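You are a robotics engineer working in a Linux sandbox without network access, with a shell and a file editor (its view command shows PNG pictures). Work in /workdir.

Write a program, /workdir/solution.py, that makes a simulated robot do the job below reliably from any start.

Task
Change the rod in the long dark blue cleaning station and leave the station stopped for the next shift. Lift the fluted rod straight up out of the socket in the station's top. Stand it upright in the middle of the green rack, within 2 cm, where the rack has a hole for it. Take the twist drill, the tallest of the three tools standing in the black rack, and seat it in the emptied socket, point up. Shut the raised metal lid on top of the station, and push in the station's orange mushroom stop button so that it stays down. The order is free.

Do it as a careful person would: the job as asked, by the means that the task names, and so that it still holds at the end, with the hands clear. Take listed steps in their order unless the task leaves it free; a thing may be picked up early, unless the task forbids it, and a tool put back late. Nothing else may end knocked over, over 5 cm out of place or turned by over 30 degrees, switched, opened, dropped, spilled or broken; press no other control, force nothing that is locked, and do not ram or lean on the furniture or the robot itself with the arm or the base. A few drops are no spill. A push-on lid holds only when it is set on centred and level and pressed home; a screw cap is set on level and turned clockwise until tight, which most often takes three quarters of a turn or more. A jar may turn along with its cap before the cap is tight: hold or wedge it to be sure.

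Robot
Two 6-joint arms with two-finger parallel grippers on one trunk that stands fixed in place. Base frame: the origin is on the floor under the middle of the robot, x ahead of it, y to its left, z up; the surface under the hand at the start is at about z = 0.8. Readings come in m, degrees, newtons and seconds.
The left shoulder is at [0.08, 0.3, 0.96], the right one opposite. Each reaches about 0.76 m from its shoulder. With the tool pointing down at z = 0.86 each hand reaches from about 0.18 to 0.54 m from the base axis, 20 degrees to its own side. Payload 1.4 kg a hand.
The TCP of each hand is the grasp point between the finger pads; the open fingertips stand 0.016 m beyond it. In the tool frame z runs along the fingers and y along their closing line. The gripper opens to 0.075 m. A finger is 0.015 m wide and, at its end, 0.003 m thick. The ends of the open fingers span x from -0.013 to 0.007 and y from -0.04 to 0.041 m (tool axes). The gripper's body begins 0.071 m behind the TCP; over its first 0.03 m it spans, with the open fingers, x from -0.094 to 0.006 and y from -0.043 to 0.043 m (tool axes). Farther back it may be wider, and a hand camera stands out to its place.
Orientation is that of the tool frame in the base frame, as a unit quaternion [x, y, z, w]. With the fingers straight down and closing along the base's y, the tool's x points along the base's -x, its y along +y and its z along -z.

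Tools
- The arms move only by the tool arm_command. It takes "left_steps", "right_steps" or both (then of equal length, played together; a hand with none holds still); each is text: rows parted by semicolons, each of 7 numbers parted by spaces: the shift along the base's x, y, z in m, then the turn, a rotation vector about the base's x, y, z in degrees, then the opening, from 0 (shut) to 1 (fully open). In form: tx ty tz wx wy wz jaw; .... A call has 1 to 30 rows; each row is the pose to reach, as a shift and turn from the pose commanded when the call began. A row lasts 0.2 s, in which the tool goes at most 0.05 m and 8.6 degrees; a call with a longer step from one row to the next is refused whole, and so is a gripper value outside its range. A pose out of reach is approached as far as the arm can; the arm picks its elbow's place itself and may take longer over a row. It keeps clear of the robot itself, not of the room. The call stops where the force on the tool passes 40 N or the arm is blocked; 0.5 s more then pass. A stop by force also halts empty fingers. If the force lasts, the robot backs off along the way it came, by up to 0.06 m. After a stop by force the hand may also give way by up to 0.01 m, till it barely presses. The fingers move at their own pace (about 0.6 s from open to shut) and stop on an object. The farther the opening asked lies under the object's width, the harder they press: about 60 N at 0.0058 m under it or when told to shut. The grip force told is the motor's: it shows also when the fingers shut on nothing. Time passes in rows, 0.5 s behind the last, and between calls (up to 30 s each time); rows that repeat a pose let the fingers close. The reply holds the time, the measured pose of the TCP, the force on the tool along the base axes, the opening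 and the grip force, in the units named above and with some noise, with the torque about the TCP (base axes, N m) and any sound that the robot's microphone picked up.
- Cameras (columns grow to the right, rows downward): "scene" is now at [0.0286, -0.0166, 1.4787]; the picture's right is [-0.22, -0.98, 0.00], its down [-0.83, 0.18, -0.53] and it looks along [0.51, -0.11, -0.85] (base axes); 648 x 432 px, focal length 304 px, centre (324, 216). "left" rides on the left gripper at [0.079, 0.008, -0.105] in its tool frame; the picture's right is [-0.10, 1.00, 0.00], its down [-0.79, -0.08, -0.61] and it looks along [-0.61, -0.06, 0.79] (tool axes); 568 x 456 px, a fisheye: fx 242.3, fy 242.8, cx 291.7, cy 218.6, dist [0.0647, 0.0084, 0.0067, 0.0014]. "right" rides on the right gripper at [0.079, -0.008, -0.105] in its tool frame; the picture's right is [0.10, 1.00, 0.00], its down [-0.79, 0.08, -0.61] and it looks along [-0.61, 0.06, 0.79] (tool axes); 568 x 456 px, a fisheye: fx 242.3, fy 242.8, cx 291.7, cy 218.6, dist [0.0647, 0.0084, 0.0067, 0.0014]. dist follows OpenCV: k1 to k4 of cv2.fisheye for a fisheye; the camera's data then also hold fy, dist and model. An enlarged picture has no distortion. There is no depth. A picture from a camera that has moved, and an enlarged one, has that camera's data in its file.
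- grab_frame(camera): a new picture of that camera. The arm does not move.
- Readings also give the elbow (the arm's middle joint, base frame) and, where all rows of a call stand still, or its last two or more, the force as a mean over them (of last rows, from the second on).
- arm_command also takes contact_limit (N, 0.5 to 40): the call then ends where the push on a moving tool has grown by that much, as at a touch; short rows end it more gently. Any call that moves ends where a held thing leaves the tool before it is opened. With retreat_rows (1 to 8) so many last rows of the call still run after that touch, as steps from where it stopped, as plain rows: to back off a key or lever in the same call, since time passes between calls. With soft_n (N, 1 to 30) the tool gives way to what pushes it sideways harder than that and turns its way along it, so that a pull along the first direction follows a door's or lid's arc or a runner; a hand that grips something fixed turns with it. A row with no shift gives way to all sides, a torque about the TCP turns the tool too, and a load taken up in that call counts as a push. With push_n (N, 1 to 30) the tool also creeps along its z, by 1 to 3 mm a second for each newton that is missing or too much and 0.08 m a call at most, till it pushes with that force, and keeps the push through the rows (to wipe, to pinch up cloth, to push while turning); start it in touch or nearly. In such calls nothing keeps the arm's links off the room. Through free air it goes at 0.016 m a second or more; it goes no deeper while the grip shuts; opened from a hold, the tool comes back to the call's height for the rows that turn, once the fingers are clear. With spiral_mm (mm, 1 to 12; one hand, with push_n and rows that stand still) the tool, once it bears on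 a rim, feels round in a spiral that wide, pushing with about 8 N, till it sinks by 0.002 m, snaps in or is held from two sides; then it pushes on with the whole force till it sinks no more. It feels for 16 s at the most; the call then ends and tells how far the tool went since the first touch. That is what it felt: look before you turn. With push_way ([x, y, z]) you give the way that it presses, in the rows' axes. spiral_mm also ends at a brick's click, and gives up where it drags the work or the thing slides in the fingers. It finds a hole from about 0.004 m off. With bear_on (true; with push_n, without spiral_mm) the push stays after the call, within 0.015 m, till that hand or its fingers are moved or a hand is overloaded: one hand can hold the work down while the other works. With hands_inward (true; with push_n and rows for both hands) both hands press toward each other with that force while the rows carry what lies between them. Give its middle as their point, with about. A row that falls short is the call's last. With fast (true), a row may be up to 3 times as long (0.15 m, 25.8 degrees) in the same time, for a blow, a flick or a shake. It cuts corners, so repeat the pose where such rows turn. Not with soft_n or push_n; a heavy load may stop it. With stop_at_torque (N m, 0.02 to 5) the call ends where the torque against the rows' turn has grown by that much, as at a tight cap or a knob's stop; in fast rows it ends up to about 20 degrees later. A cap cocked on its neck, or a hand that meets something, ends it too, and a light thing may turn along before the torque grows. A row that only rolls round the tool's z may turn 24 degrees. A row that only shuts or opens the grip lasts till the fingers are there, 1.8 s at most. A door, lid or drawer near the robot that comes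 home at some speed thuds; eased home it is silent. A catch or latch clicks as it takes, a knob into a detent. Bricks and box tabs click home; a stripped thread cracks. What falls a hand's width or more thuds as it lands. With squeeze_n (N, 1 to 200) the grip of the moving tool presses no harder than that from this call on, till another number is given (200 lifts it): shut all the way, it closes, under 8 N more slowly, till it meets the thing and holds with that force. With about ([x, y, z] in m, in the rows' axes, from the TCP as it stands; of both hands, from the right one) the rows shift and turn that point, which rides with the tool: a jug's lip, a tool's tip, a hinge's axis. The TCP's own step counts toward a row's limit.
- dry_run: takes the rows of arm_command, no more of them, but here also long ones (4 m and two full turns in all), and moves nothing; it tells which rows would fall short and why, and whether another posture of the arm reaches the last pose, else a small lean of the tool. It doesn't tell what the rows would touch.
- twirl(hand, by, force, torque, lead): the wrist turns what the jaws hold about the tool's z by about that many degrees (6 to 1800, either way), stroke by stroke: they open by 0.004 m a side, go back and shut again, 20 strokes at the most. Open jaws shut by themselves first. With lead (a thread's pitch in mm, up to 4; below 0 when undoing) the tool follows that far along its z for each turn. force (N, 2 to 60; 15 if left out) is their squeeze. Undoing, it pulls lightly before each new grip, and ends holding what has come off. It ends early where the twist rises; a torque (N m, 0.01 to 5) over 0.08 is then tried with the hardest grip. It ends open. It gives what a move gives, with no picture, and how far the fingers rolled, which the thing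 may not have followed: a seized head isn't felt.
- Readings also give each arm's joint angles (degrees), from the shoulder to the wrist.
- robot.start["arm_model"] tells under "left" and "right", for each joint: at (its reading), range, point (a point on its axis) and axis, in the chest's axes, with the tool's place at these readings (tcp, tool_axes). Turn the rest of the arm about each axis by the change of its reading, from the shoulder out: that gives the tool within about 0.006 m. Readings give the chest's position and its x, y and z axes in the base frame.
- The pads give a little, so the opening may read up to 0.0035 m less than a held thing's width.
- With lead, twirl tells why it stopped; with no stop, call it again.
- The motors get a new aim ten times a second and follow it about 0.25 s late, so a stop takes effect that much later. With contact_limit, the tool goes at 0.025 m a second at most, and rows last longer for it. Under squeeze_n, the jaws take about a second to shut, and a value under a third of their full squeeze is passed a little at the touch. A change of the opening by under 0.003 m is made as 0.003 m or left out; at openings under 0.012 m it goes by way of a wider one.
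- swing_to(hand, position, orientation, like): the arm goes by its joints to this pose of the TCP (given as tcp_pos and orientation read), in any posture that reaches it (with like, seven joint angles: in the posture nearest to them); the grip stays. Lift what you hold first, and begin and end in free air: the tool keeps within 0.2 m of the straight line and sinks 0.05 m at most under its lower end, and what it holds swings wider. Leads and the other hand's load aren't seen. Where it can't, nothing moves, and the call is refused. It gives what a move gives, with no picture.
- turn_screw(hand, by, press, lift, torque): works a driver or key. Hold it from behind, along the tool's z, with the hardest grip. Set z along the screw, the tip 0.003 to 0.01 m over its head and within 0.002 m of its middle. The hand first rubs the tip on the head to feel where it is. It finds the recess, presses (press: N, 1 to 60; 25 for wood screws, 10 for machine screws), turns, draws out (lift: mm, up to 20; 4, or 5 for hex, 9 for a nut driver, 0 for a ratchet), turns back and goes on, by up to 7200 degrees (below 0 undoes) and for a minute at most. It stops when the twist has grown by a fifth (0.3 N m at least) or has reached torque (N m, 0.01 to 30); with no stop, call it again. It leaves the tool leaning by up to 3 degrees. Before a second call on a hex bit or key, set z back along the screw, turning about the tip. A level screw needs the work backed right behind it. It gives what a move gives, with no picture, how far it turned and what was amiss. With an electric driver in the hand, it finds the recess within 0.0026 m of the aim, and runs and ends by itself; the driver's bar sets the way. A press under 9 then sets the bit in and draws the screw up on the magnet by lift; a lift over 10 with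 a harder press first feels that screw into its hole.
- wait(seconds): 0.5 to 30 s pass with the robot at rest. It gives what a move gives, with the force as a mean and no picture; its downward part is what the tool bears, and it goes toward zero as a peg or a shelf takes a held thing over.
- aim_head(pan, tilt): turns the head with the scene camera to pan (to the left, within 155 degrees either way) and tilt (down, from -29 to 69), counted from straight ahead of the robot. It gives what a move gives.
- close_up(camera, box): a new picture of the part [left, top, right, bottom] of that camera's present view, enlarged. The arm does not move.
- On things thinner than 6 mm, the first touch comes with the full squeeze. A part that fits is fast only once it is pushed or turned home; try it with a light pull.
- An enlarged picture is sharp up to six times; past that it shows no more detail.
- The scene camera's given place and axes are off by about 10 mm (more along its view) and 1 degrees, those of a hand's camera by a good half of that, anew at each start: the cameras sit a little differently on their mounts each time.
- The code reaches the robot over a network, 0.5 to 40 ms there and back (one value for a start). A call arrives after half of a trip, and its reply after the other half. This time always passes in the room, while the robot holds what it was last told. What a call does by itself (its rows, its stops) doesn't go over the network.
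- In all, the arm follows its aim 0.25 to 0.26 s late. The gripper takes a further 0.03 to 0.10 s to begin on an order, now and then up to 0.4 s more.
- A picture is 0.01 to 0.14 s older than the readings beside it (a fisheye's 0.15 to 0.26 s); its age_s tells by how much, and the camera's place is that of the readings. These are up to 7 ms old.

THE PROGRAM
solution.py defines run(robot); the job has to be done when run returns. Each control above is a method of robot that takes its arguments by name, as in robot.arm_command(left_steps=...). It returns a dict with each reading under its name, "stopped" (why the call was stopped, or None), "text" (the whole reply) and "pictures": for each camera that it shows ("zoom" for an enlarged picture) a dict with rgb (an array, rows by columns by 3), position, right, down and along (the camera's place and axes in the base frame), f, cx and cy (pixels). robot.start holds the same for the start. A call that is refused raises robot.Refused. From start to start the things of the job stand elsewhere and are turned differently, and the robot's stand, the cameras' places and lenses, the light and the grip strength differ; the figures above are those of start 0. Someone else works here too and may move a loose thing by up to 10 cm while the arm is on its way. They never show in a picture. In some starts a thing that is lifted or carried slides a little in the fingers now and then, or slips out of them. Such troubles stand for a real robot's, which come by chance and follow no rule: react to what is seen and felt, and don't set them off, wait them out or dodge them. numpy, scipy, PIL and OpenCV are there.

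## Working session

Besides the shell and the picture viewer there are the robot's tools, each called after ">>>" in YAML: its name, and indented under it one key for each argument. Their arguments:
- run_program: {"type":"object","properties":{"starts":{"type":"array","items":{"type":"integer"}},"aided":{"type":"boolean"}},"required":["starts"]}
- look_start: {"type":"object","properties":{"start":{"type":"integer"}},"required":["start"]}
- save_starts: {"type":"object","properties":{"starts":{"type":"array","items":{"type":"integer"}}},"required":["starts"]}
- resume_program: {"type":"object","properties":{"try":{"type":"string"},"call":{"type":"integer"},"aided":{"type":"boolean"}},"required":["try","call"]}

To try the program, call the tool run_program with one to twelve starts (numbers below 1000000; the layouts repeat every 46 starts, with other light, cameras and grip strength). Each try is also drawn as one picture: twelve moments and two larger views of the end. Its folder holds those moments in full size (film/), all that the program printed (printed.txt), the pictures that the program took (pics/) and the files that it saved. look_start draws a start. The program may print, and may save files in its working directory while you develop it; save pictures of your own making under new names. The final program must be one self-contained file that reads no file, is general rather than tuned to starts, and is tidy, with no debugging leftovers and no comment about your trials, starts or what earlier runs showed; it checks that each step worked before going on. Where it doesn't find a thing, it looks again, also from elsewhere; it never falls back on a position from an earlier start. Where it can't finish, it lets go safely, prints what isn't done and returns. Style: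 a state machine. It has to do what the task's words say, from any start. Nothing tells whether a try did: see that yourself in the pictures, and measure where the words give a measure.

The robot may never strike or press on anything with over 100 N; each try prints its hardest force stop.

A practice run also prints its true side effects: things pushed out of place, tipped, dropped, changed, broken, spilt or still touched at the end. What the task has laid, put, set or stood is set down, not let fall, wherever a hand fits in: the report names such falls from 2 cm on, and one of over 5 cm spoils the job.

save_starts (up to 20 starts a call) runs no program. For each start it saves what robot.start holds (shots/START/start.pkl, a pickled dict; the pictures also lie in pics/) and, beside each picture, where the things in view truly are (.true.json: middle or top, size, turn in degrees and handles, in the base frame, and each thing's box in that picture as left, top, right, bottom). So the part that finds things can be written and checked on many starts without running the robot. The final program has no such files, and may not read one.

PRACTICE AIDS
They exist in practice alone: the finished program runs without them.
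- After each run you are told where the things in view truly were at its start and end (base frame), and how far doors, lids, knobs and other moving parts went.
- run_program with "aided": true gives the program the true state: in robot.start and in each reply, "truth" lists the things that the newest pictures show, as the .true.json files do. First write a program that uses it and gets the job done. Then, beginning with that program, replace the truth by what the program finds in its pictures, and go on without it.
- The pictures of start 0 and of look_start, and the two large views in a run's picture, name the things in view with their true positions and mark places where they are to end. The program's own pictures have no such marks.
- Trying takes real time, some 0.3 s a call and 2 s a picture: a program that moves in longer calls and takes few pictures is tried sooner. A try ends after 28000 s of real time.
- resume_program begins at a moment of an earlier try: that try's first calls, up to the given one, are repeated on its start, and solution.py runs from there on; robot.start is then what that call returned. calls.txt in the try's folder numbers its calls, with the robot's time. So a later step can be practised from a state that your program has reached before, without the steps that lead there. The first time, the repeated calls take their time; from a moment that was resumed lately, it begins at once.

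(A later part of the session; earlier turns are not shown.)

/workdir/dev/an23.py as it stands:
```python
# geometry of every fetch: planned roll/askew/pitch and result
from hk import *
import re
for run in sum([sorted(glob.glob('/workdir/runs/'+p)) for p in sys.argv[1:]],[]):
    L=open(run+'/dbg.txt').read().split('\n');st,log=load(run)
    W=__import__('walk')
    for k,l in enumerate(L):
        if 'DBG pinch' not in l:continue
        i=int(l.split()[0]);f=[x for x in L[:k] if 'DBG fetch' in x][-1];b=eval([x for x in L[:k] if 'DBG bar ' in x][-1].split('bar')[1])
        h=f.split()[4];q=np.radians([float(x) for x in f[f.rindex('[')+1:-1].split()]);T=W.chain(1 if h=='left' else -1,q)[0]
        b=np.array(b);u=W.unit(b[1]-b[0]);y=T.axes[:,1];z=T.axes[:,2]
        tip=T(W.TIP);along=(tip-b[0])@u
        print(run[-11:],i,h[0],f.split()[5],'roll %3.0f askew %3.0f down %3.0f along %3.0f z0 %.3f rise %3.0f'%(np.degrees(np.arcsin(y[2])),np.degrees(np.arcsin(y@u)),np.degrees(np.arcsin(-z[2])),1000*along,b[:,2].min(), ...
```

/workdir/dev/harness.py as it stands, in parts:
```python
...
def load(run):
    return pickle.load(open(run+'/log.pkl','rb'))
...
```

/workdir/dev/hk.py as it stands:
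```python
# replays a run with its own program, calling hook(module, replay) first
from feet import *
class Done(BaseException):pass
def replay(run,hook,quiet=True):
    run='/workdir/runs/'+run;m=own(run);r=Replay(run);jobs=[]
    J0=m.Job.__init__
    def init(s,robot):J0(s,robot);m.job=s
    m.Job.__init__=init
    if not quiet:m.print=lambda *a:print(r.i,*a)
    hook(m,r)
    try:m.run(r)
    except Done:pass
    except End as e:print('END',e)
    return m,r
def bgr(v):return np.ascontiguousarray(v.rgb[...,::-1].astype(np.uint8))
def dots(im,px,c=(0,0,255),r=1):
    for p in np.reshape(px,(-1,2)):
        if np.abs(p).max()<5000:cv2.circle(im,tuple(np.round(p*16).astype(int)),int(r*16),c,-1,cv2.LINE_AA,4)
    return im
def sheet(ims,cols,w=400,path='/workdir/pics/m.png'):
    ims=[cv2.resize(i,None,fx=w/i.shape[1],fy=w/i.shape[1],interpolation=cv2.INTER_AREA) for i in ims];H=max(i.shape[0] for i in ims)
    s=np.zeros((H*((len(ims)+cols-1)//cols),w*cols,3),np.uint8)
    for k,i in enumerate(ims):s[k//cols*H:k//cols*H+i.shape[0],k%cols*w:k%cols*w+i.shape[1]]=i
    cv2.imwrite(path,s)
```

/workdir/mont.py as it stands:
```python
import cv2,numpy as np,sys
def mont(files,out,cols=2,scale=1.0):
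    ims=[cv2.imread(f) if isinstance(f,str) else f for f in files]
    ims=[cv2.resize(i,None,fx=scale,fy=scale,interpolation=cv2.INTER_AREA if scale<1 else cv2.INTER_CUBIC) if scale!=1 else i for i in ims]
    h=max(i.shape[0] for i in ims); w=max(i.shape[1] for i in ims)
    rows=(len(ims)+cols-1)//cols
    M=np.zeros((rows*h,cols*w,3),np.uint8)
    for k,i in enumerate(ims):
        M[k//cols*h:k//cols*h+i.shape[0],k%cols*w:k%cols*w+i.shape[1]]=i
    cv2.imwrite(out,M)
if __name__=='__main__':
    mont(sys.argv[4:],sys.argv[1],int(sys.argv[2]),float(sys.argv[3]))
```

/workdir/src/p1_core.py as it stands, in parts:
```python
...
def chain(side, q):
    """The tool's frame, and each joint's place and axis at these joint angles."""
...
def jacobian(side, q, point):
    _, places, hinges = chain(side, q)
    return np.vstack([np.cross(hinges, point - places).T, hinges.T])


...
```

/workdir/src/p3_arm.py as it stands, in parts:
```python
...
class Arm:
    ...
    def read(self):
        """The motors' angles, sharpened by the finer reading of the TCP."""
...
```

View /workdir/runs/033_start37/film.png

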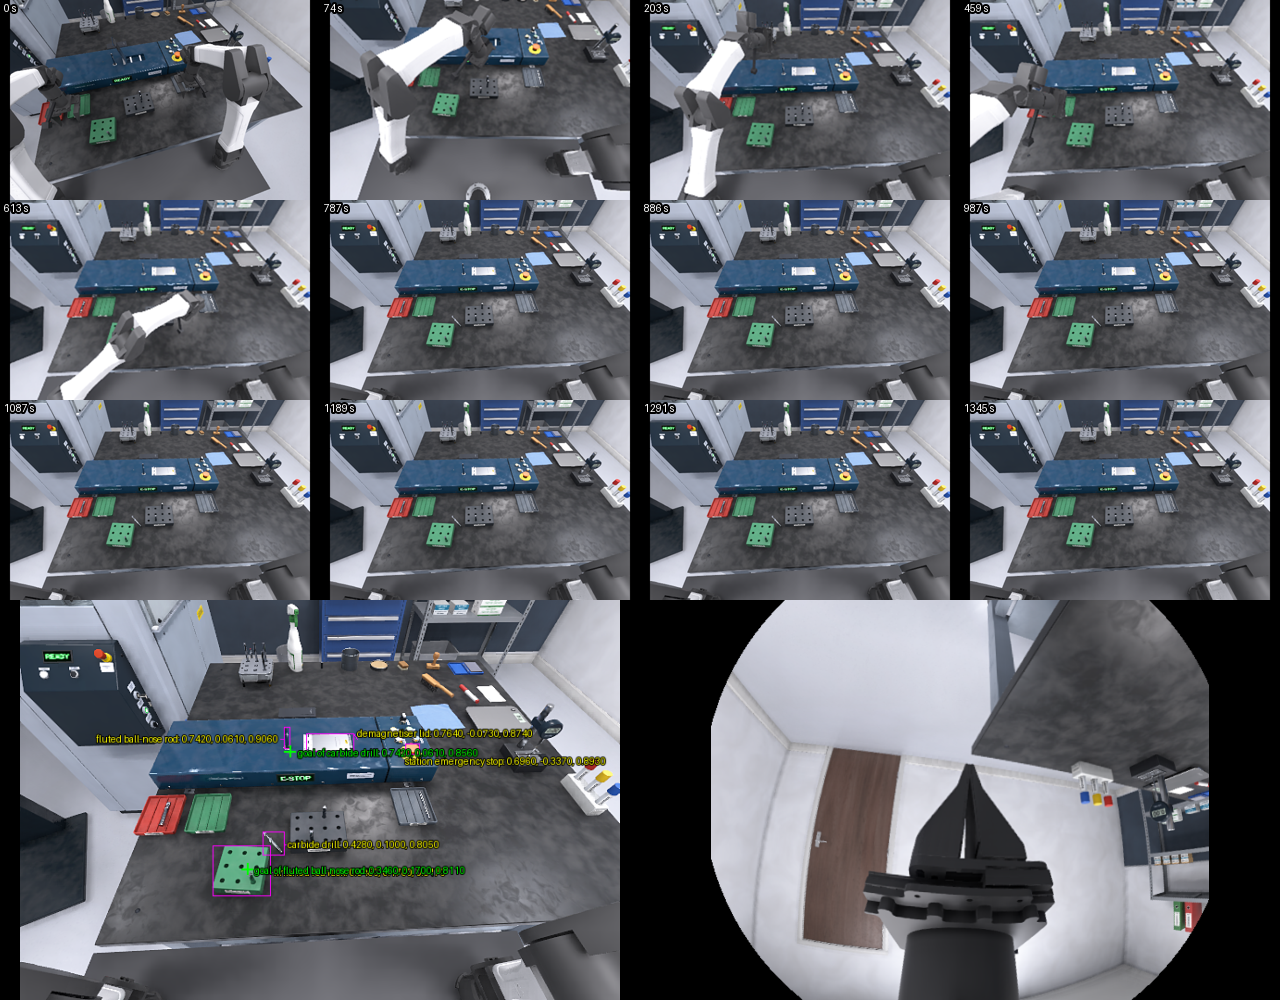

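```bash
cd /workdir/dev; cat > t3.py <<'E'
from hk import *
import walk as W
run,a,b=sys.argv[1],int(sys.argv[2]),int(sys.argv[3]);h=sys.argv[4] if len(sys.argv)>4 else 'left'
st,log=load('/workdir/runs/'+run)
for i in range(a,b):
    name,args,rep=log[i][:3]
    if name in('arm_command','swing_to') and isinstance(rep,dict):
        rows=args.get(h+'_steps','').split(';')
        print(i+1,len(rows),np.round(rep[h+'_tcp_pos'],4),'F',rep[h+'_ft_force'],'q',np.array(rep[h+'_joint angles'])[[0,1,3,4,5,6]],'last',np.round([float(x) for x in rows[-1].split()],3)[:6] if rows[-1] else '',(rep['stopped'] or '')[:70])
    else:print(i+1,name)
E
python3 t3.py 033_start37 72 100
```

```text
73 close_up
74 5 [0.1171 0.5976 1.0454] F [0.4, 0.9, 0.4] q [-80.1 -20.7 113.9  44.7  88.1  -0.3] last [0. 0. 0. 0. 0. 0.] 
75 27 [0.3401 0.1976 1.0419] F [-2.5, 0.4, -4.0] q [ 18.5 -22.3 116.   43.7  87.1  -0.2] last [  0.223  -0.399  -0.001   0.16   -0.85  -99.764] 
76 23 [0.7274 0.0666 1.0206] F [-3.6, 1.8, -2.2] q [18.8 58.2 36.5 14.  87.7 -0.8] last [  0.388  -0.133  -0.018  -8.905 -28.017   0.115] 
77 2 [0.7308 0.0619 1.0173] F [-13.3, 5.1, -2.1] q [18.9 59.4 35.6 12.8 87.3 -0.3] last [ 0.003 -0.005 -0.014 -0.942  0.676 -0.265] 
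78 2 [0.7317 0.0624 1.0058] F [-9.5, 3.5, -1.4] q [19.  60.5 35.2 13.2 87.9  0. ] last [-0.001  0.002 -0.015  0.875  1.756  0.697] 
79 2 [0.731  0.0645 1.0076] F [-0.2, -0.3, -2.8] q [18.7 60.3 35.  14.  87.4 -0.3] last [-0.     0.005  0.026 -0.213 -2.206 -0.425] 
80 close_up
81 6 [0.7444 0.0576 0.9437] F [14.3, -4.7, -0.8] q [19.  68.6 32.  10.4 87.9 -0.1] last [ 0.016 -0.013 -0.05  -0.503  0.24   0.176] stopped in row 6 (left hand): the force on the tool passed its limit a
82 5 [0.7378 0.0601 0.9431] F [4.5, -1.8, -0.4] q [19.  67.3 33.  12.8 87.9 -0.1] last [-0.002  0.001  0.029 -0.319 -0.925  0.   ] stopped in row 3 (left hand): the force on the tool passed its limit a
83 5 [0.7329 0.0616 0.9301] F [13.2, -4.0, 0.2] q [19.  67.5 33.5 14.4 87.9 -0.1] last [-0.001  0.     0.005  0.321  0.932  0.   ] stopped in row 5 (left hand): the force on the tool passed its limit a
84 5 [0.7321 0.0624 0.9345] F [4.2, -1.5, -0.6] q [19.  67.2 33.2 15.2 87.9 -0.1] last [-0.001  0.     0.005  0.318  0.924 -0.   ] stopped in row 5 (left hand): the force on the tool passed its limit a
85 5 [0.7281 0.0633 0.9153] F [15.7, -5.7, 1.0] q [19.  68.2 33.6 16.1 87.8 -0.1] last [-0.001  0.     0.005  0.317  0.922 -0.   ] stopped in row 5 (left hand): the force on the tool passed its limit a
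86 5 [0.7241 0.0646 0.9279] F [-16.3, 5.7, -2.4] q [19.  66.8 33.1 18.5 87.8 -0.1] last [-0.001  0.     0.006  0.315  0.916 -0.   ] 
87 5 [0.7228 0.0654 0.918 ] F [12.1, -4.2, 1.2] q [19.  67.4 33.3 18.7 87.8 -0.1] last [-0.005  0.002  0.002  0.561  1.63  -0.   ] stopped in row 3 (left hand): the force on the tool passed its limit a
88 5 [0.722  0.0655 0.9274] F [10.9, -3.5, -0.1] q [19.  66.7 32.8 19.6 87.8 -0.1] last [-0.001  0.     0.006  0.312  0.908 -0.   ] stopped in row 5 (left hand): the force on the tool passed its limit a
89 5 [0.7179 0.0689 0.9408] F [9.6, -4.0, -1.3] q [18.8 64.5 34.1 20.7 87.7 -0.2] last [-0.002  0.001  0.006  0.312  0.906  0.   ] stopped in row 5 (left hand): the force on the tool passed its limit a
90 9 [0.6585 0.1232 1.0576] F [12.4, -3.0, 4.3] q [15.1 38.3 56.  23.5 84.2 -2.1] last [-0.06   0.058  0.112  0.026 -1.386 -0.357] 
91 close_up
92 5 [0.6394 0.0525 1.0318] F [5.8, -1.8, 2.7] q [23.2 38.5 62.  16.7 90.9  1.9] last [-0.02  -0.073 -0.035 -0.785  1.271  0.136] 
93 close_up
94 close_up
95 close_up
96 5 [0.6395 0.0532 1.0308] F [0.2, -0.4, 0.3] q [23.1 38.6 62.1 16.7 90.8  1.9] last [0. 0. 0. 0. 0. 0.] 
97 10 [0.7281 0.0594 1.0435] F [-13.6, 4.6, -3.6] q [19.1 59.  31.6 15.8 87.1  0.4] last [ 0.09   0.009  0.003 -2.901 -9.183 -0.369] 
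98 3 [0.7333 0.0588 1.0121] F [-16.2, 6.0, -4.5] q [19.1 61.9 31.6 14.8 87.4  0.1] last [ 0.007 -0.001 -0.027  0.685  0.82   0.368] 
99 close_up
100 5 [0.7238 0.0617 0.9808] F [9.1, -2.5, 1.6] q [19.1 62.6 32.7 18.7 87.4  0.2] last [-0.007  0.002  0.035 -0.306 -0.895  0.   ] stopped in row 3 (left hand): the force on the tool passed its limit a
```

```bash
cd /workdir/dev; python3 t3.py 033_start38 76 92 | cut -c1-130; python3 t3.py 033_start117 76 92 | cut -c1-130; sed -n 1,212p ../src/p1_core.py | grep -n -A45 "^def chain"; sed -n 1,45p ../src/p1_core.py
```

```text
77 2 [0.7499 0.0606 0.976 ] F [3.2, -0.5, 1.5] q [19.  65.6 34.4  6.4 88.7 -2.6] last [ 0.    -0.004  0.011  0.633 -1.109 -0.084] 
78 close_up
79 4 [0.7466 0.0596 0.9623] F [11.4, -2.9, 0.5] q [19.2 62.7 44.4 -2.3 89.2 -2. ] last [-0.004 -0.001  0.003 -1.615 -2.439  0.356]
80 7 [0.7462 0.0596 0.9523] F [-4.4, 1.4, 1.7] q [19.3 63.5 44.4 -2.  89.5 -2.1] last [ 0.001  0.004 -0.033  1.447  2.653 -0.094] 
81 close_up
82 7 [0.7482 0.0616 0.9391] F [-5.2, 0.5, 1.1] q [19.1 64.8 44.5 -3.1 89.3 -2.3] last [ 0.002  0.003 -0.013  0.161  0.384  0.332] 
83 5 [0.7485 0.0622 0.9388] F [-6.1, 2.6, 1.1] q [19.  64.8 44.5 -3.  89.4 -2.3] last [0. 0. 0. 0. 0. 0.] 
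84 3 [0.7489 0.062  0.9391] F [-11.9, 4.5, -0.5] q [19.1 65.  44.  -2.7 89.4 -2.3] last [ 0.003 -0.001  0.014 -0.676 -1.99   0.003
85 5 [0.7486 0.0627 0.9463] F [-0.4, 0.2, -4.8] q [19.  64.6 43.1 -1.3 89.3 -2.4] last [-0.     0.     0.037 -0.66  -1.936  0.   ]
86 5 [0.7474 0.0631 0.9624] F [-3.7, 0.6, -3.5] q [19.  63.6 41.3  1.4 89.3 -2.4] last [-0.001  0.     0.012 -0.    -0.     0.   ]
87 4 [0.7425 0.0639 1.014 ] F [9.2, -2.6, 0.4] q [18.9 63.3 30.1 13.  88.8 -2. ] last [-0.006  0.001  0.029  0.001  2.093 -0.295] 
88 25 [0.2908 0.1854 0.9952] F [3.2, -1.4, 1.9] q [ 25.8 -18.9 118.4  53.1  88.4  -2.2] last [-0.456  0.121 -0.025 18.234 43.685 -
89 grab_frame
90 close_up
91 1 [0.2908 0.1854 0.9951] F [0.7, -1.0, 0.8] q [ 25.8 -18.9 118.4  53.1  88.4  -2.2] last [0. 0. 0. 0. 0. 0.] 
92 18 [0.3456 0.1771 0.9785] F [1.9, -1.0, -0.3] q [  0.2 -26.1 152.4  -9.1  37.2 -23.8] last [  0.057  -0.009  -0.013 -30.568 -37
77 2 [0.791  0.3159 0.9813] F [-4.3, -0.6, -0.6] q [-1.1 64.6 36.2  4.2 90.  -2.2] last [ 0.002  0.01   0.01   0.93  -0.515  0.887
78 close_up
79 4 [0.7951 0.3126 0.9588] F [-4.3, 1.1, 0.8] q [-0.8 66.9 36.7  1.7 90.1 -1.8] last [ 0.004 -0.007 -0.026 -0.672 -0.175 -0.24 ] 
80 7 [0.7962 0.316  0.9572] F [-6.9, -0.3, -0.3] q [-1.1 66.9 37.4  0.4 90.1 -1.9] last [ 0.001  0.006 -0.002  0.468  0.08   0.074
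81 close_up
82 7 [0.7964 0.3131 0.9449] F [-1.6, 0.2, 1.8] q [-0.9 67.7 38.4 -0.9 89.9 -1.9] last [ 0.    -0.002 -0.016  0.037  0.777 -0.154] 
83 7 [0.7975 0.3136 0.9385] F [-5.5, -0.9, 0.2] q [-0.9 68.6 37.7 -0.8 90.1 -2.2] last [-0.     0.001 -0.004  0.099  0.088  0.135]
84 5 [0.7974 0.3141 0.9347] F [-9.2, -0.9, 0.7] q [-0.9 69.  37.5 -0.7 90.1 -2.2] last [0. 0. 0. 0. 0. 0.] 
85 3 [0.7977 0.3141 0.9353] F [-7.5, -0.1, -1.1] q [-1.  69.  37.6 -0.9 90.1 -2.2] last [ 0.003  0.     0.014  0.045 -2.101  0.001
86 5 [0.7975 0.3142 0.9487] F [3.8, 0.5, -3.3] q [-1.  68.3 36.1  1.  89.9 -2.2] last [-0.    -0.     0.038  0.043 -2.066  0.   ] 
87 4 [0.7967 0.3144 0.96  ] F [-0.3, -1.1, -2.4] q [-1.  68.1 33.7  3.7 89.8 -2.2] last [-0.001 -0.     0.012  0.    -0.017 -0.   
88 4 [0.7809 0.3124 1.012 ] F [0.5, 0.3, -3.1] q [-0.7 61.8 33.9 10.4 90.6 -1.7] last [-0.017 -0.005  0.052 -0.518  0.31   0.386] 
89 19 [0.4225 0.3119 0.9956] F [3.6, -1.0, 0.7] q [-1.7  3.6 98.9 49.5 89.8 -1.9] last [-0.36   0.    -0.042 -1.372 48.403 -0.01 ]
90 grab_frame
91 close_up
92 1 [0.4225 0.3119 0.9956] F [3.8, -0.5, 0.2] q [-1.8  3.6 98.9 49.5 89.8 -1.9] last [0. 0. 0. 0. 0. 0.] 
113:def chain(side, q):
114-    """The tool's frame, and each joint's place and axis at these joint angles."""
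115-    base = spin(2, q[0])
116-    first = SHOULDER * [1, side, 1]
117-    shoulder = first + base[:, 0] * SHOULDER_OUT
118-    elbow = shoulder + (base @ spin(1, q[1]))[:, 2] * UPPER_ARM
119-    wrist = elbow + base @ spin(1, q[1] + q[2]) @ FOREARM
120-    link = base @ spin(1, q[1] + q[2] + q[3])
121-    hand = wrist + link[:, 2] * WRIST
122-    axes = link @ spin(0, q[4]) @ spin(2, q[5])
123-    places = np.array([first, shoulder, elbow, wrist, hand, hand])
124-    hinges = np.array([UP, base[:, 1], base[:, 1], base[:, 1], link[:, 0], axes[:, 2]])
125-    return Frame(hand + axes @ HAND, axes), places, hinges
126-
127-
128-def jacobian(side, q, point):
129-    _, places, hinges = chain(side, q)
130-    return np.vstack([np.cross(hinges, point - places).T, hinges.T])
131-
132-
133-def solve(side, tool):
134-    """The joint angles that come nearest to a tool pose, and how much farther the arm could stretch."""
135-    hand = tool(-HAND) - SHOULDER * [1, side, 1]
136-    swivel = np.arctan2(hand[1], hand[0])
137-    local = spin(2, -swivel) @ tool.axes
138-    pitch = (np.arctan2(local[0, 2], local[2, 2]) + np.pi / 2) % (2 * np.pi) - np.pi / 2
139-    out = np.hypot(hand[0], hand[1]) - SHOULDER_OUT - WRIST * np.sin(pitch)
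140-    rise = hand[2] - WRIST * np.cos(pitch)
141-    fore, crank = np.linalg.norm(FOREARM), np.arctan2(FOREARM[0], FOREARM[2])
142-    longest = np.linalg.norm(UPPER_ARM * UP + spin(1, JOINT_LOW[2]) @ FOREARM)
143-    span = min(np.hypot(out, rise), longest)
144-    bend = np.arccos(max((span ** 2 - UPPER_ARM ** 2 - fore ** 2) / (2 * UPPER_ARM * fore), -1))
145-    lean = np.arctan2(out, rise) - np.arctan2(fore * np.sin(bend), UPPER_ARM + fore * np.cos(bend))
146-    q = [swivel, lean, bend - crank, pitch - lean - bend + crank,
147-         -np.arcsin(local[1, 2]), np.arctan2(local[1, 0], local[1, 1])]
148-    return np.array(q), longest - np.hypot(out, rise)
149-
150-
151-class View:
152-    """A picture with the place and the lens of the camera that took it."""
153-
154-    def __init__(self, picture):
155-        self.rgb = picture['rgb'].astype(np.float32)
156-        axes = np.array([picture['right'], picture['down'], picture['along']]).T
157-        self.camera = Frame(picture['position'], Rotation.from_matrix(axes).as_matrix())
158-        self.focal = np.array([picture['f'], picture.get('fy', picture['f'])])
"""Changes the rod in the cleaning station, shuts its lid and presses its stop button."""
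import collections
import contextlib
import copy
import dataclasses
import itertools

import cv2
import numpy as np
from scipy import ndimage
from scipy.optimize import least_squares, lsq_linear
from scipy.spatial.transform import Rotation

UP = np.array([0.0, 0.0, 1.0])
TABLE = 0.8

# The arm: shoulder, link lengths, joint ranges, stiffness (N m / rad) and friction as an angle,
# which at the shoulder grows with each metre of reach.
SHOULDER = np.array([0.06, 0.3, 0.96])
SHOULDER_OUT, UPPER_ARM, WRIST = 0.02, 0.264, 0.0738
FOREARM = np.array([-0.06, 0.0, 0.245])
HAND = np.array([0.044, 0.0, 0.1665])
JOINT_LOW = np.radians([-148, -88, 25, -88, -88, -118])
JOINT_HIGH = np.radians([148, 118, 175, 88, 88, 118])
STIFFNESS = np.array([80.0, 80.0, 80.0, 10.0, 10.0, 10.0])
FRICTION = np.radians([0.2, 0.0, 0.5, 0.5, 0.2, 0.25])
FRICTION_BY_REACH = np.radians([0.0, 1.4, 0.0, 0.0, 0.0, 0.0])
FULL_OPENING = 0.075

# The way from which each joint comes to a fine position, and how far it draws back to do so.
APPROACH = np.array([1, 1, -1, 1, 1, 1])
RUN_UP = np.radians([0.6, 0.0, 0.7, 0.7, 0.7, 0.7])


class Trouble(Exception):
    """A step did not work out."""


def unit(v):
    return v / np.linalg.norm(v, axis=-1, keepdims=True)


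def turn(rotvec):
    return Rotation.from_rotvec(rotvec).as_matrix()
```

```bash
cd /workdir/dev; cat > t4.py <<'E'
from hk import *
import walk as W
for run in sorted(glob.glob('/workdir/runs/03[13]*')+glob.glob('/workdir/runs/02[3-8]*')):
    try: st,log=load(run)
    except Exception: continue
    T={'left':[], 'right':[]};stops=[];low=99
    for i,(name,args,rep) in enumerate(l[:3] for l in log):
        if name!='arm_command' or not isinstance(rep,dict):continue
        h='left' if 'left_steps' in args else 'right';side=1 if h=='left' else -1
        q=np.radians(np.array(rep[h+'_joint angles'])[[0,1,3,4,5,6]]-[0,0,0,0,90,0])*np.array([-side,1,1,1,-side,-side])
        Jm=W.jacobian(side,q,W.chain(side,q)[0].origin);t=Jm.T@np.r_[rep[h+'_ft_force'],rep[h+'_wrist_torque']]
        if q[2]<np.radians(70):T[h].append(t);low=min(low,np.degrees(q[2]))
        if rep['stopped'] and 'force' in rep['stopped']:stops.append((i+1,round(np.degrees(q[2]))))
    h=max(T,key=lambda k:len(T[k]))
    if len(T[h])>10:print(run[-12:],h[0],np.round(np.percentile(np.abs(T[h]),90,axis=0)[:4],2),'low',round(low),len(stops),stops[:4])
E
python3 t4.py
```

```text
s/023_start2 l [0.48 1.43 1.99 1.72] low 32 0 []
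/023_start25 l [0.69 2.25 1.67 0.97] low 32 1 [(37, 55)]
/023_start27 l [0.69 1.27 2.06 1.42] low 33 1 [(36, 62)]
/023_start28 l [0.82 2.29 2.81 2.36] low 29 0 []
/023_start29 l [0.64 1.44 1.93 1.32] low 31 0 []
s/023_start3 l [0.46 1.28 1.56 1.39] low 30 0 []
s/024_start2 l [0.63 1.69 2.37 2.31] low 29 0 []
/025_start10 l [0.74 2.14 2.6  1.78] low 28 0 []
/025_start11 l [0.64 1.54 1.51 1.27] low 28 0 []
s/025_start2 l [0.78 1.54 1.91 1.65] low 30 0 []
s/025_start3 l [0.69 1.41 1.98 1.74] low 27 0 []
/026_start11 l [0.53 1.84 2.01 1.62] low 27 0 []
/026_start14 l [0.57 1.68 2.49 2.31] low 32 0 []
/026_start15 l [1.03 1.5  1.99 1.5 ] low 32 1 [(38, 59)]
/026_start16 l [0.78 1.71 1.89 1.65] low 29 1 [(38, 59)]
/026_start17 l [0.58 1.74 2.34 1.62] low 32 0 []
/026_start18 l [0.57 1.36 2.04 1.72] low 29 0 []
/026_start19 l [0.57 1.49 2.12 1.63] low 30 0 []
/026_start21 l [0.78 1.78 2.39 2.22] low 26 0 []
/026_start23 l [0.72 1.99 2.23 1.87] low 28 0 []
/026_start24 l [0.63 1.89 1.84 1.42] low 30 0 []
s/026_start4 l [0.56 1.72 2.27 1.79] low 31 1 [(40, 50)]
s/026_start9 l [0.68 1.66 2.08 1.72] low 30 0 []
/027_start11 l [0.66 1.51 1.94 1.71] low 25 0 []
/027_start16 l [0.78 1.65 2.47 2.09] low 27 0 []
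/027_start17 l [0.69 1.24 1.73 1.62] low 28 0 []
/027_start23 l [0.58 1.37 1.93 1.54] low 30 0 []
/027_start27 l [0.65 1.44 1.79 1.5 ] low 31 0 []
/028_start11 l [0.89 1.99 1.96 1.51] low 22 0 []
/028_start16 l [0.83 1.64 1.78 1.57] low 28 0 []
/028_start17 l [0.64 1.58 1.67 1.45] low 28 0 []
/028_start23 l [0.94 2.28 2.51 1.98] low 29 0 []
/031_start30 l [0.67 2.22 2.06 1.49] low 36 0 []
/031_start33 l [0.81 1.87 1.67 1.3 ] low 27 0 []
/031_start35 l [0.63 1.75 1.57 1.38] low 29 0 []
/031_start36 l [0.63 1.29 1.59 1.25] low 28 0 []
/031_start46 l [0.75 1.41 2.06 1.68] low 28 0 []
/031_start47 l [0.67 1.34 1.66 1.19] low 29 1 [(39, 64)]
/031_start48 l [0.55 1.86 2.08 1.66] low 25 0 []
/031_start57 l [0.72 1.87 2.01 1.78] low 27 0 []
033_start104 r [0.58 2.12 1.98 1.65] low 28 0 []
033_start117 l [0.62 1.49 1.75 1.6 ] low 28 0 []
/033_start26 l [0.68 1.97 1.93 1.93] low 30 0 []
/033_start37 l [1.53 1.76 2.75 2.53] low 19 81 [(38, 54), (81, 32), (82, 33), (83, 34)]
/033_start38 l [0.68 1.23 1.97 1.42] low 29 0 []
/033_start39 l [1.26 1.52 1.94 1.66] low 29 0 []
/033_start40 l [0.55 2.1  2.28 2.09] low 29 0 []
/033_start41 l [0.64 1.8  1.17 1.09] low 25 0 []
/033_start42 r [0.61 2.25 2.23 1.94] low 29 0 []
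/033_start43 l [0.69 1.57 2.32 1.99] low 28 0 []
/033_start44 l [0.51 2.36 1.89 1.52] low 34 0 []
/033_start45 l [1.12 1.56 2.25 1.9 ] low 31 0 []
```

```bash
cd /workdir/dev; python3 t3.py 033_start37 0 939 | grep stopped | awk '{$1=$1};1' | sed 's/stopped in //; s/(left hand): the//' | cut -c1-175 | awk 'NR%3==1' | head -40; python3 - <<'E'
from hk import *
st,log=load('/workdir/runs/033_start37')
for i in (37,80,81,82):print(log[i][2]['text'][:900],'\n')
E
```

```text
38 1 [0.1069 0.575 1.0233] F [0.5, 0.2, 0.5] q [-80.2 -20.3 115.4 50. 90. -0.5] last row 3 (right hand): the force on the tool passed its limit
83 5 [0.7329 0.0616 0.9301] F [13.2, -4.0, 0.2] q [19. 67.5 33.5 14.4 87.9 -0.1] last [-0.001 0. 0.005 0.321 0.932 0. ] row 5  force on the tool passed its limit a
87 5 [0.7228 0.0654 0.918 ] F [12.1, -4.2, 1.2] q [19. 67.4 33.3 18.7 87.8 -0.1] last [-0.005 0.002 0.002 0.561 1.63 -0. ] row 3  force on the tool passed its limit a
100 5 [0.7238 0.0617 0.9808] F [9.1, -2.5, 1.6] q [19.1 62.6 32.7 18.7 87.4 0.2] last [-0.007 0.002 0.035 -0.306 -0.895 0. ] row 3  force on the tool passed its limit a
105 5 [0.6983 0.0687 0.968 ] F [15.0, -4.5, 2.7] q [19.2 60.9 32.7 28.5 87.3 0.1] last [-0.002 0.001 0.006 0.307 0.882 -0. ] row 5  force on the tool passed its limit a
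117 5 [0.7202 0.0636 0.9855] F [14.4, -4.9, 1.6] q [19. 62.2 31.7 21.1 87.2 0.5] last [-0.003 0.001 0.006 0.313 0.913 -0. ] row 4  force on the tool passed its limit a
133 7 [0.7358 0.0606 0.9406] F [15.8, -5.9, 0.7] q [18.9 67.1 33.3 13.4 87.3 -0.1] last [ 0.008 -0.008 -0.086 1.91 5.177 -0.332] row 5  force on the tool passed its limit a
136 5 [0.7164 0.0674 0.9383] F [-11.7, 3.5, -4.9] q [18.8 64.5 34.3 20.9 87.2 -0.1] last [-0.001 0.001 0.006 0.311 0.907 -0. ] row 5  force on the tool passed its limit a
140 5 [0.6877 0.0756 0.9172] F [15.1, -4.9, 1.8] q [19. 64.5 32.5 32.4 87.2 -0.2] last [-0.002 0.001 0.007 0.299 0.868 0. ] row 5  force on the tool passed its limit a
156 5 [0.7216 0.0679 0.9677] F [6.9, -2.0, -1.6] q [18.8 63.2 32.6 20.6 87.9 -0.2] last [-0.002 0.001 0.006 0.312 0.912 0. ] row 5  force on the tool passed its limit a
159 5 [0.6974 0.0757 0.9395] F [1.3, -0.2, -0.8] q [18.9 63.1 32.7 29.5 87.8 -0.2] last [-0.003 0.001 0.006 0.303 0.884 -0. ] row 5  force on the tool passed its limit a
173 5 [0.7228 0.0617 0.9837] F [16.1, -5.0, 0.9] q [19.1 62. 33.2 18.7 87.3 0. ] last [-0.002 0.001 0.005 0.32 0.924 0. ] row 5  force on the tool passed its limit a
176 5 [0.7051 0.068 0.9824] F [12.5, -4.1, 0.7] q [19.1 60.5 32.1 26.6 87.2 -0.1] last [-0.002 0.001 0.006 0.311 0.896 -0. ] row 5  force on the tool passed its limit a
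186 5 [0.7284 0.0634 1.0177] F [0.4, -0.7, -1.8] q [18.8 60.3 32.4 16.5 87. 0.3] last [-0.002 0.001 0.005 0.314 0.923 0. ] row 4  force on the tool passed its limit a
189 5 [0.7036 0.0715 0.9811] F [7.9, -2.7, 0.1] q [18.8 60.5 32. 27.6 86.9 0.2] last [-0.002 0.001 0.006 0.304 0.894 0. ] row 5  force on the tool passed its limit a
202 5 [0.7184 0.0666 0.978 ] F [-9.0, 3.3, -3.4] q [18.8 62.1 32.5 21.5 86.8 -0.1] last [-0.005 0.002 -0. 0.635 1.865 0. ] row 5  force on the tool passed its limit a
218 4 [0.7282 0.0631 1.0229] F [13.7, -5.5, 3.7] q [18.9 59.8 32.8 16.1 87.3 0. ] last [-0.005 -0.007 0.066 -2.044 -5.32 -1.103] row 4  force on the tool passed its limit a
251 5 [0.7284 0.0629 0.9324] F [6.0, -2.0, -0.8] q [18.9 67.2 32.4 17.3 87.4 -0.1] last [-0.001 0. 0.005 0.318 0.927 0. ] row 4  force on the tool passed its limit a
254 5 [0.7118 0.0675 0.9206] F [14.6, -5.4, 0.9] q [19. 66. 33.6 22.7 87.3 -0.1] last [-0.001 0. 0.006 0.308 0.897 -0. ] row 5  force on the tool passed its limit a
257 5 [0.6931 0.0742 0.9282] F [14.3, -5.0, 1.4] q [19. 63.9 32.5 30.7 87.3 -0.2] last [-0.002 0.001 0.028 -0.312 -0.907 -0. ] row 5  force on the tool passed its limit a
268 5 [0.7188 0.064 1.0267] F [14.7, -5.3, 2.7] q [19.1 58.5 32.6 19.9 87.3 -0.1] last [-0.006 0.002 0.029 -0.322 -0.936 -0. ] row 5  force on the tool passed its limit a
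282 5 [0.7139 0.0628 0.9522] F [10.7, -3.9, 1.5] q [19.3 64.2 32. 23.2 87.3 0.3] last [-0.006 0.002 0.003 0.614 1.767 -0. ] row 2  force on the tool passed its limit a
296 5 [0.7184 0.067 0.9568] F [3.5, -1.8, -1.3] q [18.9 63.4 33.6 20.8 87.4 -0.2] last [-0.003 0.001 0.011 0.151 0.434 0. ] row 5  force on the tool passed its limit a
299 5 [0.698 0.0738 0.9228] F [14.1, -5.5, 1.2] q [18.9 64.8 32.6 28.9 87.3 -0.3] last [-0.002 0.001 0.007 0.297 0.873 0. ] row 4  force on the tool passed its limit a
302 5 [0.6833 0.079 0.9194] F [13.3, -5.3, 1.0] q [18.9 63.8 32.5 34.1 87.3 -0.3] last [-0.002 0.001 0.007 0.295 0.861 -0. ] row 5  force on the tool passed its limit a
312 5 [0.7187 0.0625 1.0193] F [1.4, 0.4, -0.7] q [19.1 59.3 32.2 20.1 87.1 0.2] last [-0.006 0.002 0.029 -0.317 -0.918 -0. ] row 4  force on the tool passed its limit a
328 5 [0.6951 0.073 0.94 ] F [8.2, -2.2, 0.3] q [19.1 63.1 32.3 30.3 87.6 0.1] last [-0.007 0.002 0.002 0.624 1.805 -0. ] row 3  force on the tool passed its limit a
388 30 [0.667 0.0526 0.9621] F [-1.4, 1.2, -6.8] q [21.9 60.4 30.5 38. 91. 7.7] last [ 0.286 0.139 0.021 9.192 -0.864 -53.465] row 25  force on the tool passed its limit
579 14 [ 0.5036 -0.1377 0.9693] F [13.4, -7.4, -3.0] q [31.4 64.3 33.1 30.8 32.8 7.8] last [ -0.095 0.143 0.012 44.082 -20.902 8.045] row 3  force on the tool passed its limit
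clock: 46.9
left_tcp_pos: [0.1069, 0.575, 1.0233]
left_orientation: [-0.612, 0.732, 0.194, 0.228]
left_ft_force: [0.5, 0.2, 0.5]
left_wrist_torque: [0.0, 0.0, -0.01]
left_grip_width: 0.0751
left_finger_force: 0.1
left_joint angles: [-80.2, -20.3, 0.0, 115.4, 50.0, 90.0, -0.5]
left_elbow: [0.048, 0.229, 1.2079]
right_tcp_pos: [0.6992, -0.3347, 0.908]
right_orientation: [0.04, 0.907, 0.004, 0.42]
right_ft_force: [6.5, -0.8, 0.9]
right_wrist_torque: [-0.02, -0.04, -0.02]
right_grip_width: 0.0
right_finger_force: 0.0
right_joint angles: [-3.6, 54.1, 0.0, 53.8, 22.5, 88.8, 2.0]
right_elbow: [0.2929, -0.3149, 1.1151]
right joints allow a turn about the tool's z of: [110.0, -120.0]
chest position: [-0.0, -0.0001, 0.9599]
chest axes: [[1.0, 0.0, 0.0], [0.0, 1.0, 0.0], [0.0, 0.0, 1.0]]
head pan, tilt: [0.0, 62.0]
heard: click
stops so far: 1, the hardest at 40 N
stopped in row 3 (right hand): the 

clock: 122.5
left_tcp_pos: [0.7444, 0.0576, 0.9437]
left_orientation: [0.147, 0.81, -0.108, 0.557]
left_ft_force: [14.3, -4.7, -0.8]
left_wrist_torque: [0.02, 0.16, 0.03]
left_grip_width: 0.04
left_finger_force: 0.2
left_joint angles: [19.0, 68.6, 0.0, 32.0, 10.4, 87.9, -0.1]
left_elbow: [0.3109, 0.2131, 1.056]
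right_tcp_pos: [0.1101, -0.571, 1.0133]
right_orientation: [0.629, 0.727, -0.165, 0.221]
right_ft_force: [0.1, -0.4, 0.3]
right_wrist_torque: [0.0, 0.02, 0.02]
right_grip_width: 0.0
right_finger_force: 0.0
right_joint angles: [-80.8, -18.8, 0.0, 115.7, 51.0, 88.3, 1.5]
right_elbow: [0.0501, -0.2359, 1.2102]
left joints allow a turn about the tool's z of: [110.0, -110.0]
chest position: [-0.0, -0.0001, 0.9599]
chest axes: [[1.0, 0.0, 0.0], [0.0, 1.0, 0.0], [0.0, 0.0, 1.0]]
head pan, tilt: [-3.0, 52.0]
stops so far: 2, the hardest at 40 N
stopped in row 6 (left hand): the force on t 

clock: 123.6
left_tcp_pos: [0.7378, 0.0601, 0.9431]
left_orientation: [0.148, 0.821, -0.106, 0.542]
left_ft_force: [4.5, -1.8, -0.4]
left_wrist_torque: [0.0, 0.08, -0.01]
left_grip_width: 0.04
left_finger_force: 0.1
left_joint angles: [19.0, 67.3, 0.0, 33.0, 12.8, 87.9, -0.1]
left_elbow: [0.3091, 0.2139, 1.062]
right_tcp_pos: [0.1101, -0.571, 1.0133]
right_orientation: [0.629, 0.727, -0.165, 0.221]
right_ft_force: [0.0, 0.1, -0.2]
right_wrist_torque: [0.02, 0.0, 0.03]
right_grip_width: 0.0
right_finger_force: 0.1
right_joint angles: [-80.8, -18.8, 0.0, 115.7, 51.0, 88.3, 1.5]
right_elbow: [0.0501, -0.2359, 1.2102]
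left joints allow a turn about the tool's z of: [110.0, -110.0]
chest position: [-0.0, -0.0001, 0.9599]
chest axes: [[1.0, 0.0, 0.0], [0.0, 1.0, 0.0], [0.0, 0.0, 1.0]]
head pan, tilt: [-3.0, 52.0]
stops so far: 3, the hardest at 40 N
stopped in row 3 (left hand): the force on t 

clock: 125.1
left_tcp_pos: [0.7329, 0.0616, 0.9301]
left_orientation: [0.15, 0.832, -0.103, 0.524]
left_ft_force: [13.2, -4.0, 0.2]
left_wrist_torque: [0.03, 0.1, 0.0]
left_grip_width: 0.04
left_finger_force: 0.1
left_joint angles: [19.0, 67.5, 0.0, 33.5, 14.4, 87.9, -0.1]
left_elbow: [0.3089, 0.214, 1.061]
right_tcp_pos: [0.1101, -0.571, 1.0133]
right_orientation: [0.629, 0.727, -0.165, 0.221]
right_ft_force: [0.4, -0.7, 0.5]
right_wrist_torque: [0.0, 0.0, -0.01]
right_grip_width: 0.0
right_finger_force: 0.1
right_joint angles: [-80.8, -18.8, 0.0, 115.7, 51.0, 88.3, 1.5]
right_elbow: [0.0501, -0.2359, 1.2102]
left joints allow a turn about the tool's z of: [110.0, -120.0]
chest position: [-0.0, -0.0001, 0.9599]
chest axes: [[1.0, 0.0, 0.0], [0.0, 1.0, 0.0], [0.0, 0.0, 1.0]]
head pan, tilt: [-3.0, 52.0]
stops so far: 4, the hardest at 40 N
stopped in row 5 (left hand): the force on the t 
```

```bash
cd /workdir/dev; cat > t5.py <<'E'
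from hk import *
def mk(out):
  def hook(m,r):
    om=m.Arm.move
    def mv(a,aims):
        q0=a.read();om(a,aims);q=a.read()
        out.append((a.name,q,np.sign(q-q0)*(np.abs(q-q0)>0.03),a.aim-q,a.load))
        if r.i>78:raise Done()
    m.Arm.move=mv
  return hook
for run in sorted(glob.glob('/workdir/runs/033*')):
    out=[];run=os.path.basename(run)
    replay(run,mk(out))
    s=''
    for h in('left','right'):
        d=[o for o in out if o[0]==h];W=np.array([o[2] for o in d]);E=np.degrees([o[3] for o in d])
        s+=' | '+h[0]+' '+' '.join('%5.2f/%5.2f'%(np.median(E[W[:,j]>0,j]) if (W[:,j]>0).any() else 0,np.median(E[W[:,j]<0,j]) if (W[:,j]<0).any() else 0) for j in(1,2,3))
    print(run,s)
E
python3 t5.py
```

```text
033_start104  | l  0.00/-0.66  0.49/-0.30  0.17/-0.58 | r  0.73/-0.91 -0.07/-0.56 -0.15/-1.78
033_start117  | l  0.67/-0.34  0.33/-0.68  0.37/-0.29 | r  0.50/-0.38 -0.14/-0.75  0.50/-0.54
033_start26  | l  0.81/-0.28  0.29/-0.65  0.33/-0.18 | r  0.68/-0.51  0.15/-0.13  0.54/-0.60
033_start37  | l  1.02/-0.41  0.09/-1.29  0.62/ 0.52 | r  0.72/-0.65  0.45/-0.35 -0.11/-0.72
033_start38  | l  0.80/-0.80  0.29/-0.71  0.43/-0.30 | r  0.87/-0.83  0.42/-0.93  0.27/-0.21
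033_start39  | l  0.76/-0.69  0.27/-0.34  0.45/-0.49 | r  0.52/-0.39  0.57/-0.58  0.35/-0.15
033_start40  | l  0.69/-1.05  0.38/-0.30  0.17/-0.38 | r  0.46/-0.67  0.62/-0.70  0.34/-0.78
033_start41  | l  0.78/-0.39  0.19/-0.58  0.38/-0.22 | r  0.82/-0.96  0.52/-0.61  0.55/-0.63
033_start42  | l  0.00/-0.41  0.19/-1.07  0.68/-0.38 | r  0.56/-0.73  0.44/-0.47  0.49/-0.47
033_start43  | l  0.94/-0.39  0.42/-0.73  0.33/-0.28 | r  0.59/-0.78  0.31/-0.38  0.68/-0.55
033_start44  | l  0.82/-0.49  0.25/-0.81  0.64/-0.13 | r  0.96/-0.58  0.24/-0.68  0.31/-0.11
033_start45  | l  0.69/-0.65  0.42/-0.40  0.31/-0.67 | r  0.98/-0.66  0.37/-0.98  0.51/-0.42
```

```bash
cd /workdir/dev; python3 an23.py '033*' | cut -c1-200; grep -n -E "DBG (bar|fetch|ways|touch)" ../runs/033_start37/dbg.txt | tail -14 | cut -c1-220; python3 t3.py 033_start37 900 925 | cut -c1-150
```

```text
033_start37 633 l True roll   0 askew   0 down  65 along  54 z0 0.807 rise   0 | touch  [ 4.3  3.4 17.8] pinch  0.0359 [ 4.3  3.4 17.8]
033_start37 662 l True roll   0 askew   0 down  65 along  54 z0 0.807 rise   0 | touch  [ 4.3  3.  18. ] pinch  0.0359 [ 4.3  3.  18. ]
033_start37 691 l True roll   0 askew   0 down  65 along  54 z0 0.807 rise   0 | touch  [ 4.   3.4 18.6] pinch  0.0359 [ 4.   3.4 18.6]
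033_start37 720 l True roll   0 askew   0 down  65 along  54 z0 0.807 rise   0 | touch  [ 3.2  1.5 16.1] pinch  0.0359 [ 3.2  1.5 16.1]
033_start37 749 l True roll   0 askew   0 down  65 along  54 z0 0.807 rise   0 | touch  [ 2.   2.  17.7] pinch  0.0359 [ 2.   2.  17.7]
033_start37 778 l True roll   0 askew   1 down  65 along  55 z0 0.807 rise   0 | touch  [-3.4  3.  13.6] pinch  0.0359 [-3.4  3.  13.6]
033_start37 807 l True roll  -0 askew   0 down  65 along  52 z0 0.807 rise   0 | touch  [ 0.1  4.5 13.3] pinch  0.0359 [ 0.1  4.5 13.3]
033_start37 836 l True roll  -0 askew   0 down  65 along  52 z0 0.807 rise   0 | touch  [-1.7  2.8 15. ] pinch  0.0359 [-1.7  2.8 15. ]
033_start37 865 l True roll   0 askew   0 down  65 along  54 z0 0.807 rise   0 | touch  [ 2.9  1.  17.3] pinch  0.0359 [ 2.9  1.  17.3]
033_start37 894 l True roll  -0 askew   1 down  65 along  53 z0 0.807 rise   0 | touch  [ 2.1  1.9 17.4] pinch  0.0359 [ 2.1  1.9 17.4]
033_start37 923 l True roll   0 askew   1 down  64 along  50 z0 0.807 rise   0 | touch  [ 1.9  3.7 18.4] pinch  0.0359 [ 1.9  3.7 18.4]
627:893 DBG touch [ 5.4  1.4 25.7]
628:894 DBG touch [ 2.1  1.9 17.4]
633:908 DBG ways 0.326 1.45 10 [(0, [[0.373, 0.078, 0.807], [0.444, 0.132, 0.807]]), (9, [[0.372, 0.077, 0.807], [0.399, 0.117, 0.882]])]
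635:908 DBG fetch 19.0 left True [0.425 0.118 0.819] [54.  0. 39.] [-0.91  0.   -0.42] 0.036 [-14.  59.  61.  76.  19. -49.]
636:912 DBG bars [(0, 0.377, 0, 1.91), (9, 0.307, 74, 1.31), (10, 0.26, 78, 0.87), (12, 0.373, -10, 1.74), (12, 0.372, 11, 1.91)]
637:912 DBG bar [[0.376, 0.079, 0.807], [0.446, 0.134, 0.807]]
638:912 DBG fetch 19.0 left True [0.428 0.12  0.819] [54.  0. 39.] [-0.91  0.   -0.42] 0.036 [-14.  59.  62.  75.  20. -50.]
639:915 DBG bars [(0, 0.374, 0, 1.66)]
640:915 DBG bar [[0.375, 0.08, 0.807], [0.445, 0.136, 0.807]]
641:915 DBG fetch 19.0 left True [0.426 0.121 0.819] [54.  0. 39.] [-0.91  0.   -0.42] 0.036 [-14.  59.  63.  75.  20. -49.]
642:921 DBG touch [ 7.5  2.6 33.3]
643:922 DBG touch [ 5.9  2.3 27.2]
644:923 DBG touch [ 1.9  3.7 18.4]
649:937 DBG ways 0.323 1.57 11 [(0, [[0.372, 0.079, 0.807], [0.444, 0.132, 0.807]]), (9, [[0.371, 0.078, 0.807], [0.399, 0.117, 0.881]])]
901 close_up
902 close_up
903 close_up
904 close_up
905 close_up
906 close_up
907 grab_frame
908 close_up
909 27 [0.3471 0.2201 1.0881] F [1.0, 0.7, 1.7] q [ 14.  -23.9 108.6  48.2  85.1  -8.1] last [  0.232  -0.377  -0.     -0.021   0.035 -94.923] 
910 23 [0.4827 0.0965 0.9528] F [-6.7, 1.3, -4.2] q [15.6 47.4 47.7 77.2 71.  43.4] last [  0.095  -0.114  -0.134 -16.695  64.301  42.769] 
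911 5 [0.4829 0.0964 0.953 ] F [-4.8, 0.0, -4.2] q [15.5 47.5 47.6 77.2 70.9 43.6] last [0. 0. 0. 0. 0. 0.] 
912 close_up
913 7 [0.4481 0.1108 0.9147] F [-0.1, -0.2, 1.4] q [14.7 47.  58.3 77.4 70.4 44.4] last [ 0.004  0.005 -0.044 -0.105  0.081  1.876] 
914 5 [0.4481 0.1109 0.9146] F [0.9, -0.7, 1.7] q [14.7 47.  58.3 77.4 70.4 44.4] last [0. 0. 0. 0. 0. 0.] 
915 close_up
916 5 [0.448  0.1111 0.9144] F [-1.3, 0.7, 1.9] q [14.7 47.  58.4 77.4 70.4 44.4] last [0. 0. 0. 0. 0. 0.] 
917 4 [0.4455 0.1126 0.9172] F [-1.0, 1.0, 1.6] q [14.7 45.5 60.  76.7 70.9 44.3] last [-0.001  0.002  0.     0.006 -0.048  0.003] 
918 10 [0.4561 0.1115 0.8881] F [-4.3, 0.8, 0.4] q [13.6 48.5 62.2 71.5 68.8 46.2] last [ 0.013 -0.001 -0.025 -1.671  0.275  3.189] 
919 7 [0.4524 0.1123 0.8906] F [-6.5, 0.7, -0.1] q [13.6 48.8 61.4 73.4 68.6 46.4] last [-0.005  0.001  0.004  0.313  1.426  0.   ] 
920 7 [0.4589 0.1091 0.8911] F [1.9, -0.1, 2.1] q [13.8 48.3 61.8 71.2 68.7 46.4] last [ 0.005 -0.005 -0.002 -0.425 -1.899 -0.462] 
921 20 [0.4553 0.1124 0.8621] F [-4.1, 0.3, -0.4] q [13.5 50.2 65.2 67.5 68.8 46.5] last [-0.002  0.005 -0.027  0.324  1.245  0.517] 
922 3 [0.4539 0.1121 0.8558] F [5.5, -1.5, 1.2] q [13.6 50.8 65.8 66.9 68.8 46.7] last [-0.003  0.001 -0.008  0.254  1.164  0.   ] 
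923 3 [0.4501 0.1135 0.8463] F [-3.5, 0.6, 0.7] q [13.6 52.  66.  67.1 68.8 46.6] last [-0.003  0.001 -0.008  0.255  1.168 -0.   ] 
924 4 [0.4507 0.116  0.9183] F [-3.1, 1.0, -2.0] q [14.1 43.1 63.6 72.3 70.5 42.1] last [ 0.     0.001  0.079  0.093 -9.283 -5.685] 
925 20 [0.3471 0.222  1.091 ] F [1.9, -1.0, 3.2] q [ 13.4 -23.8 107.9  48.8  84.6  -8.3] last [ -0.103   0.108   0.17   19.78  -59.962 -40.099] 
```

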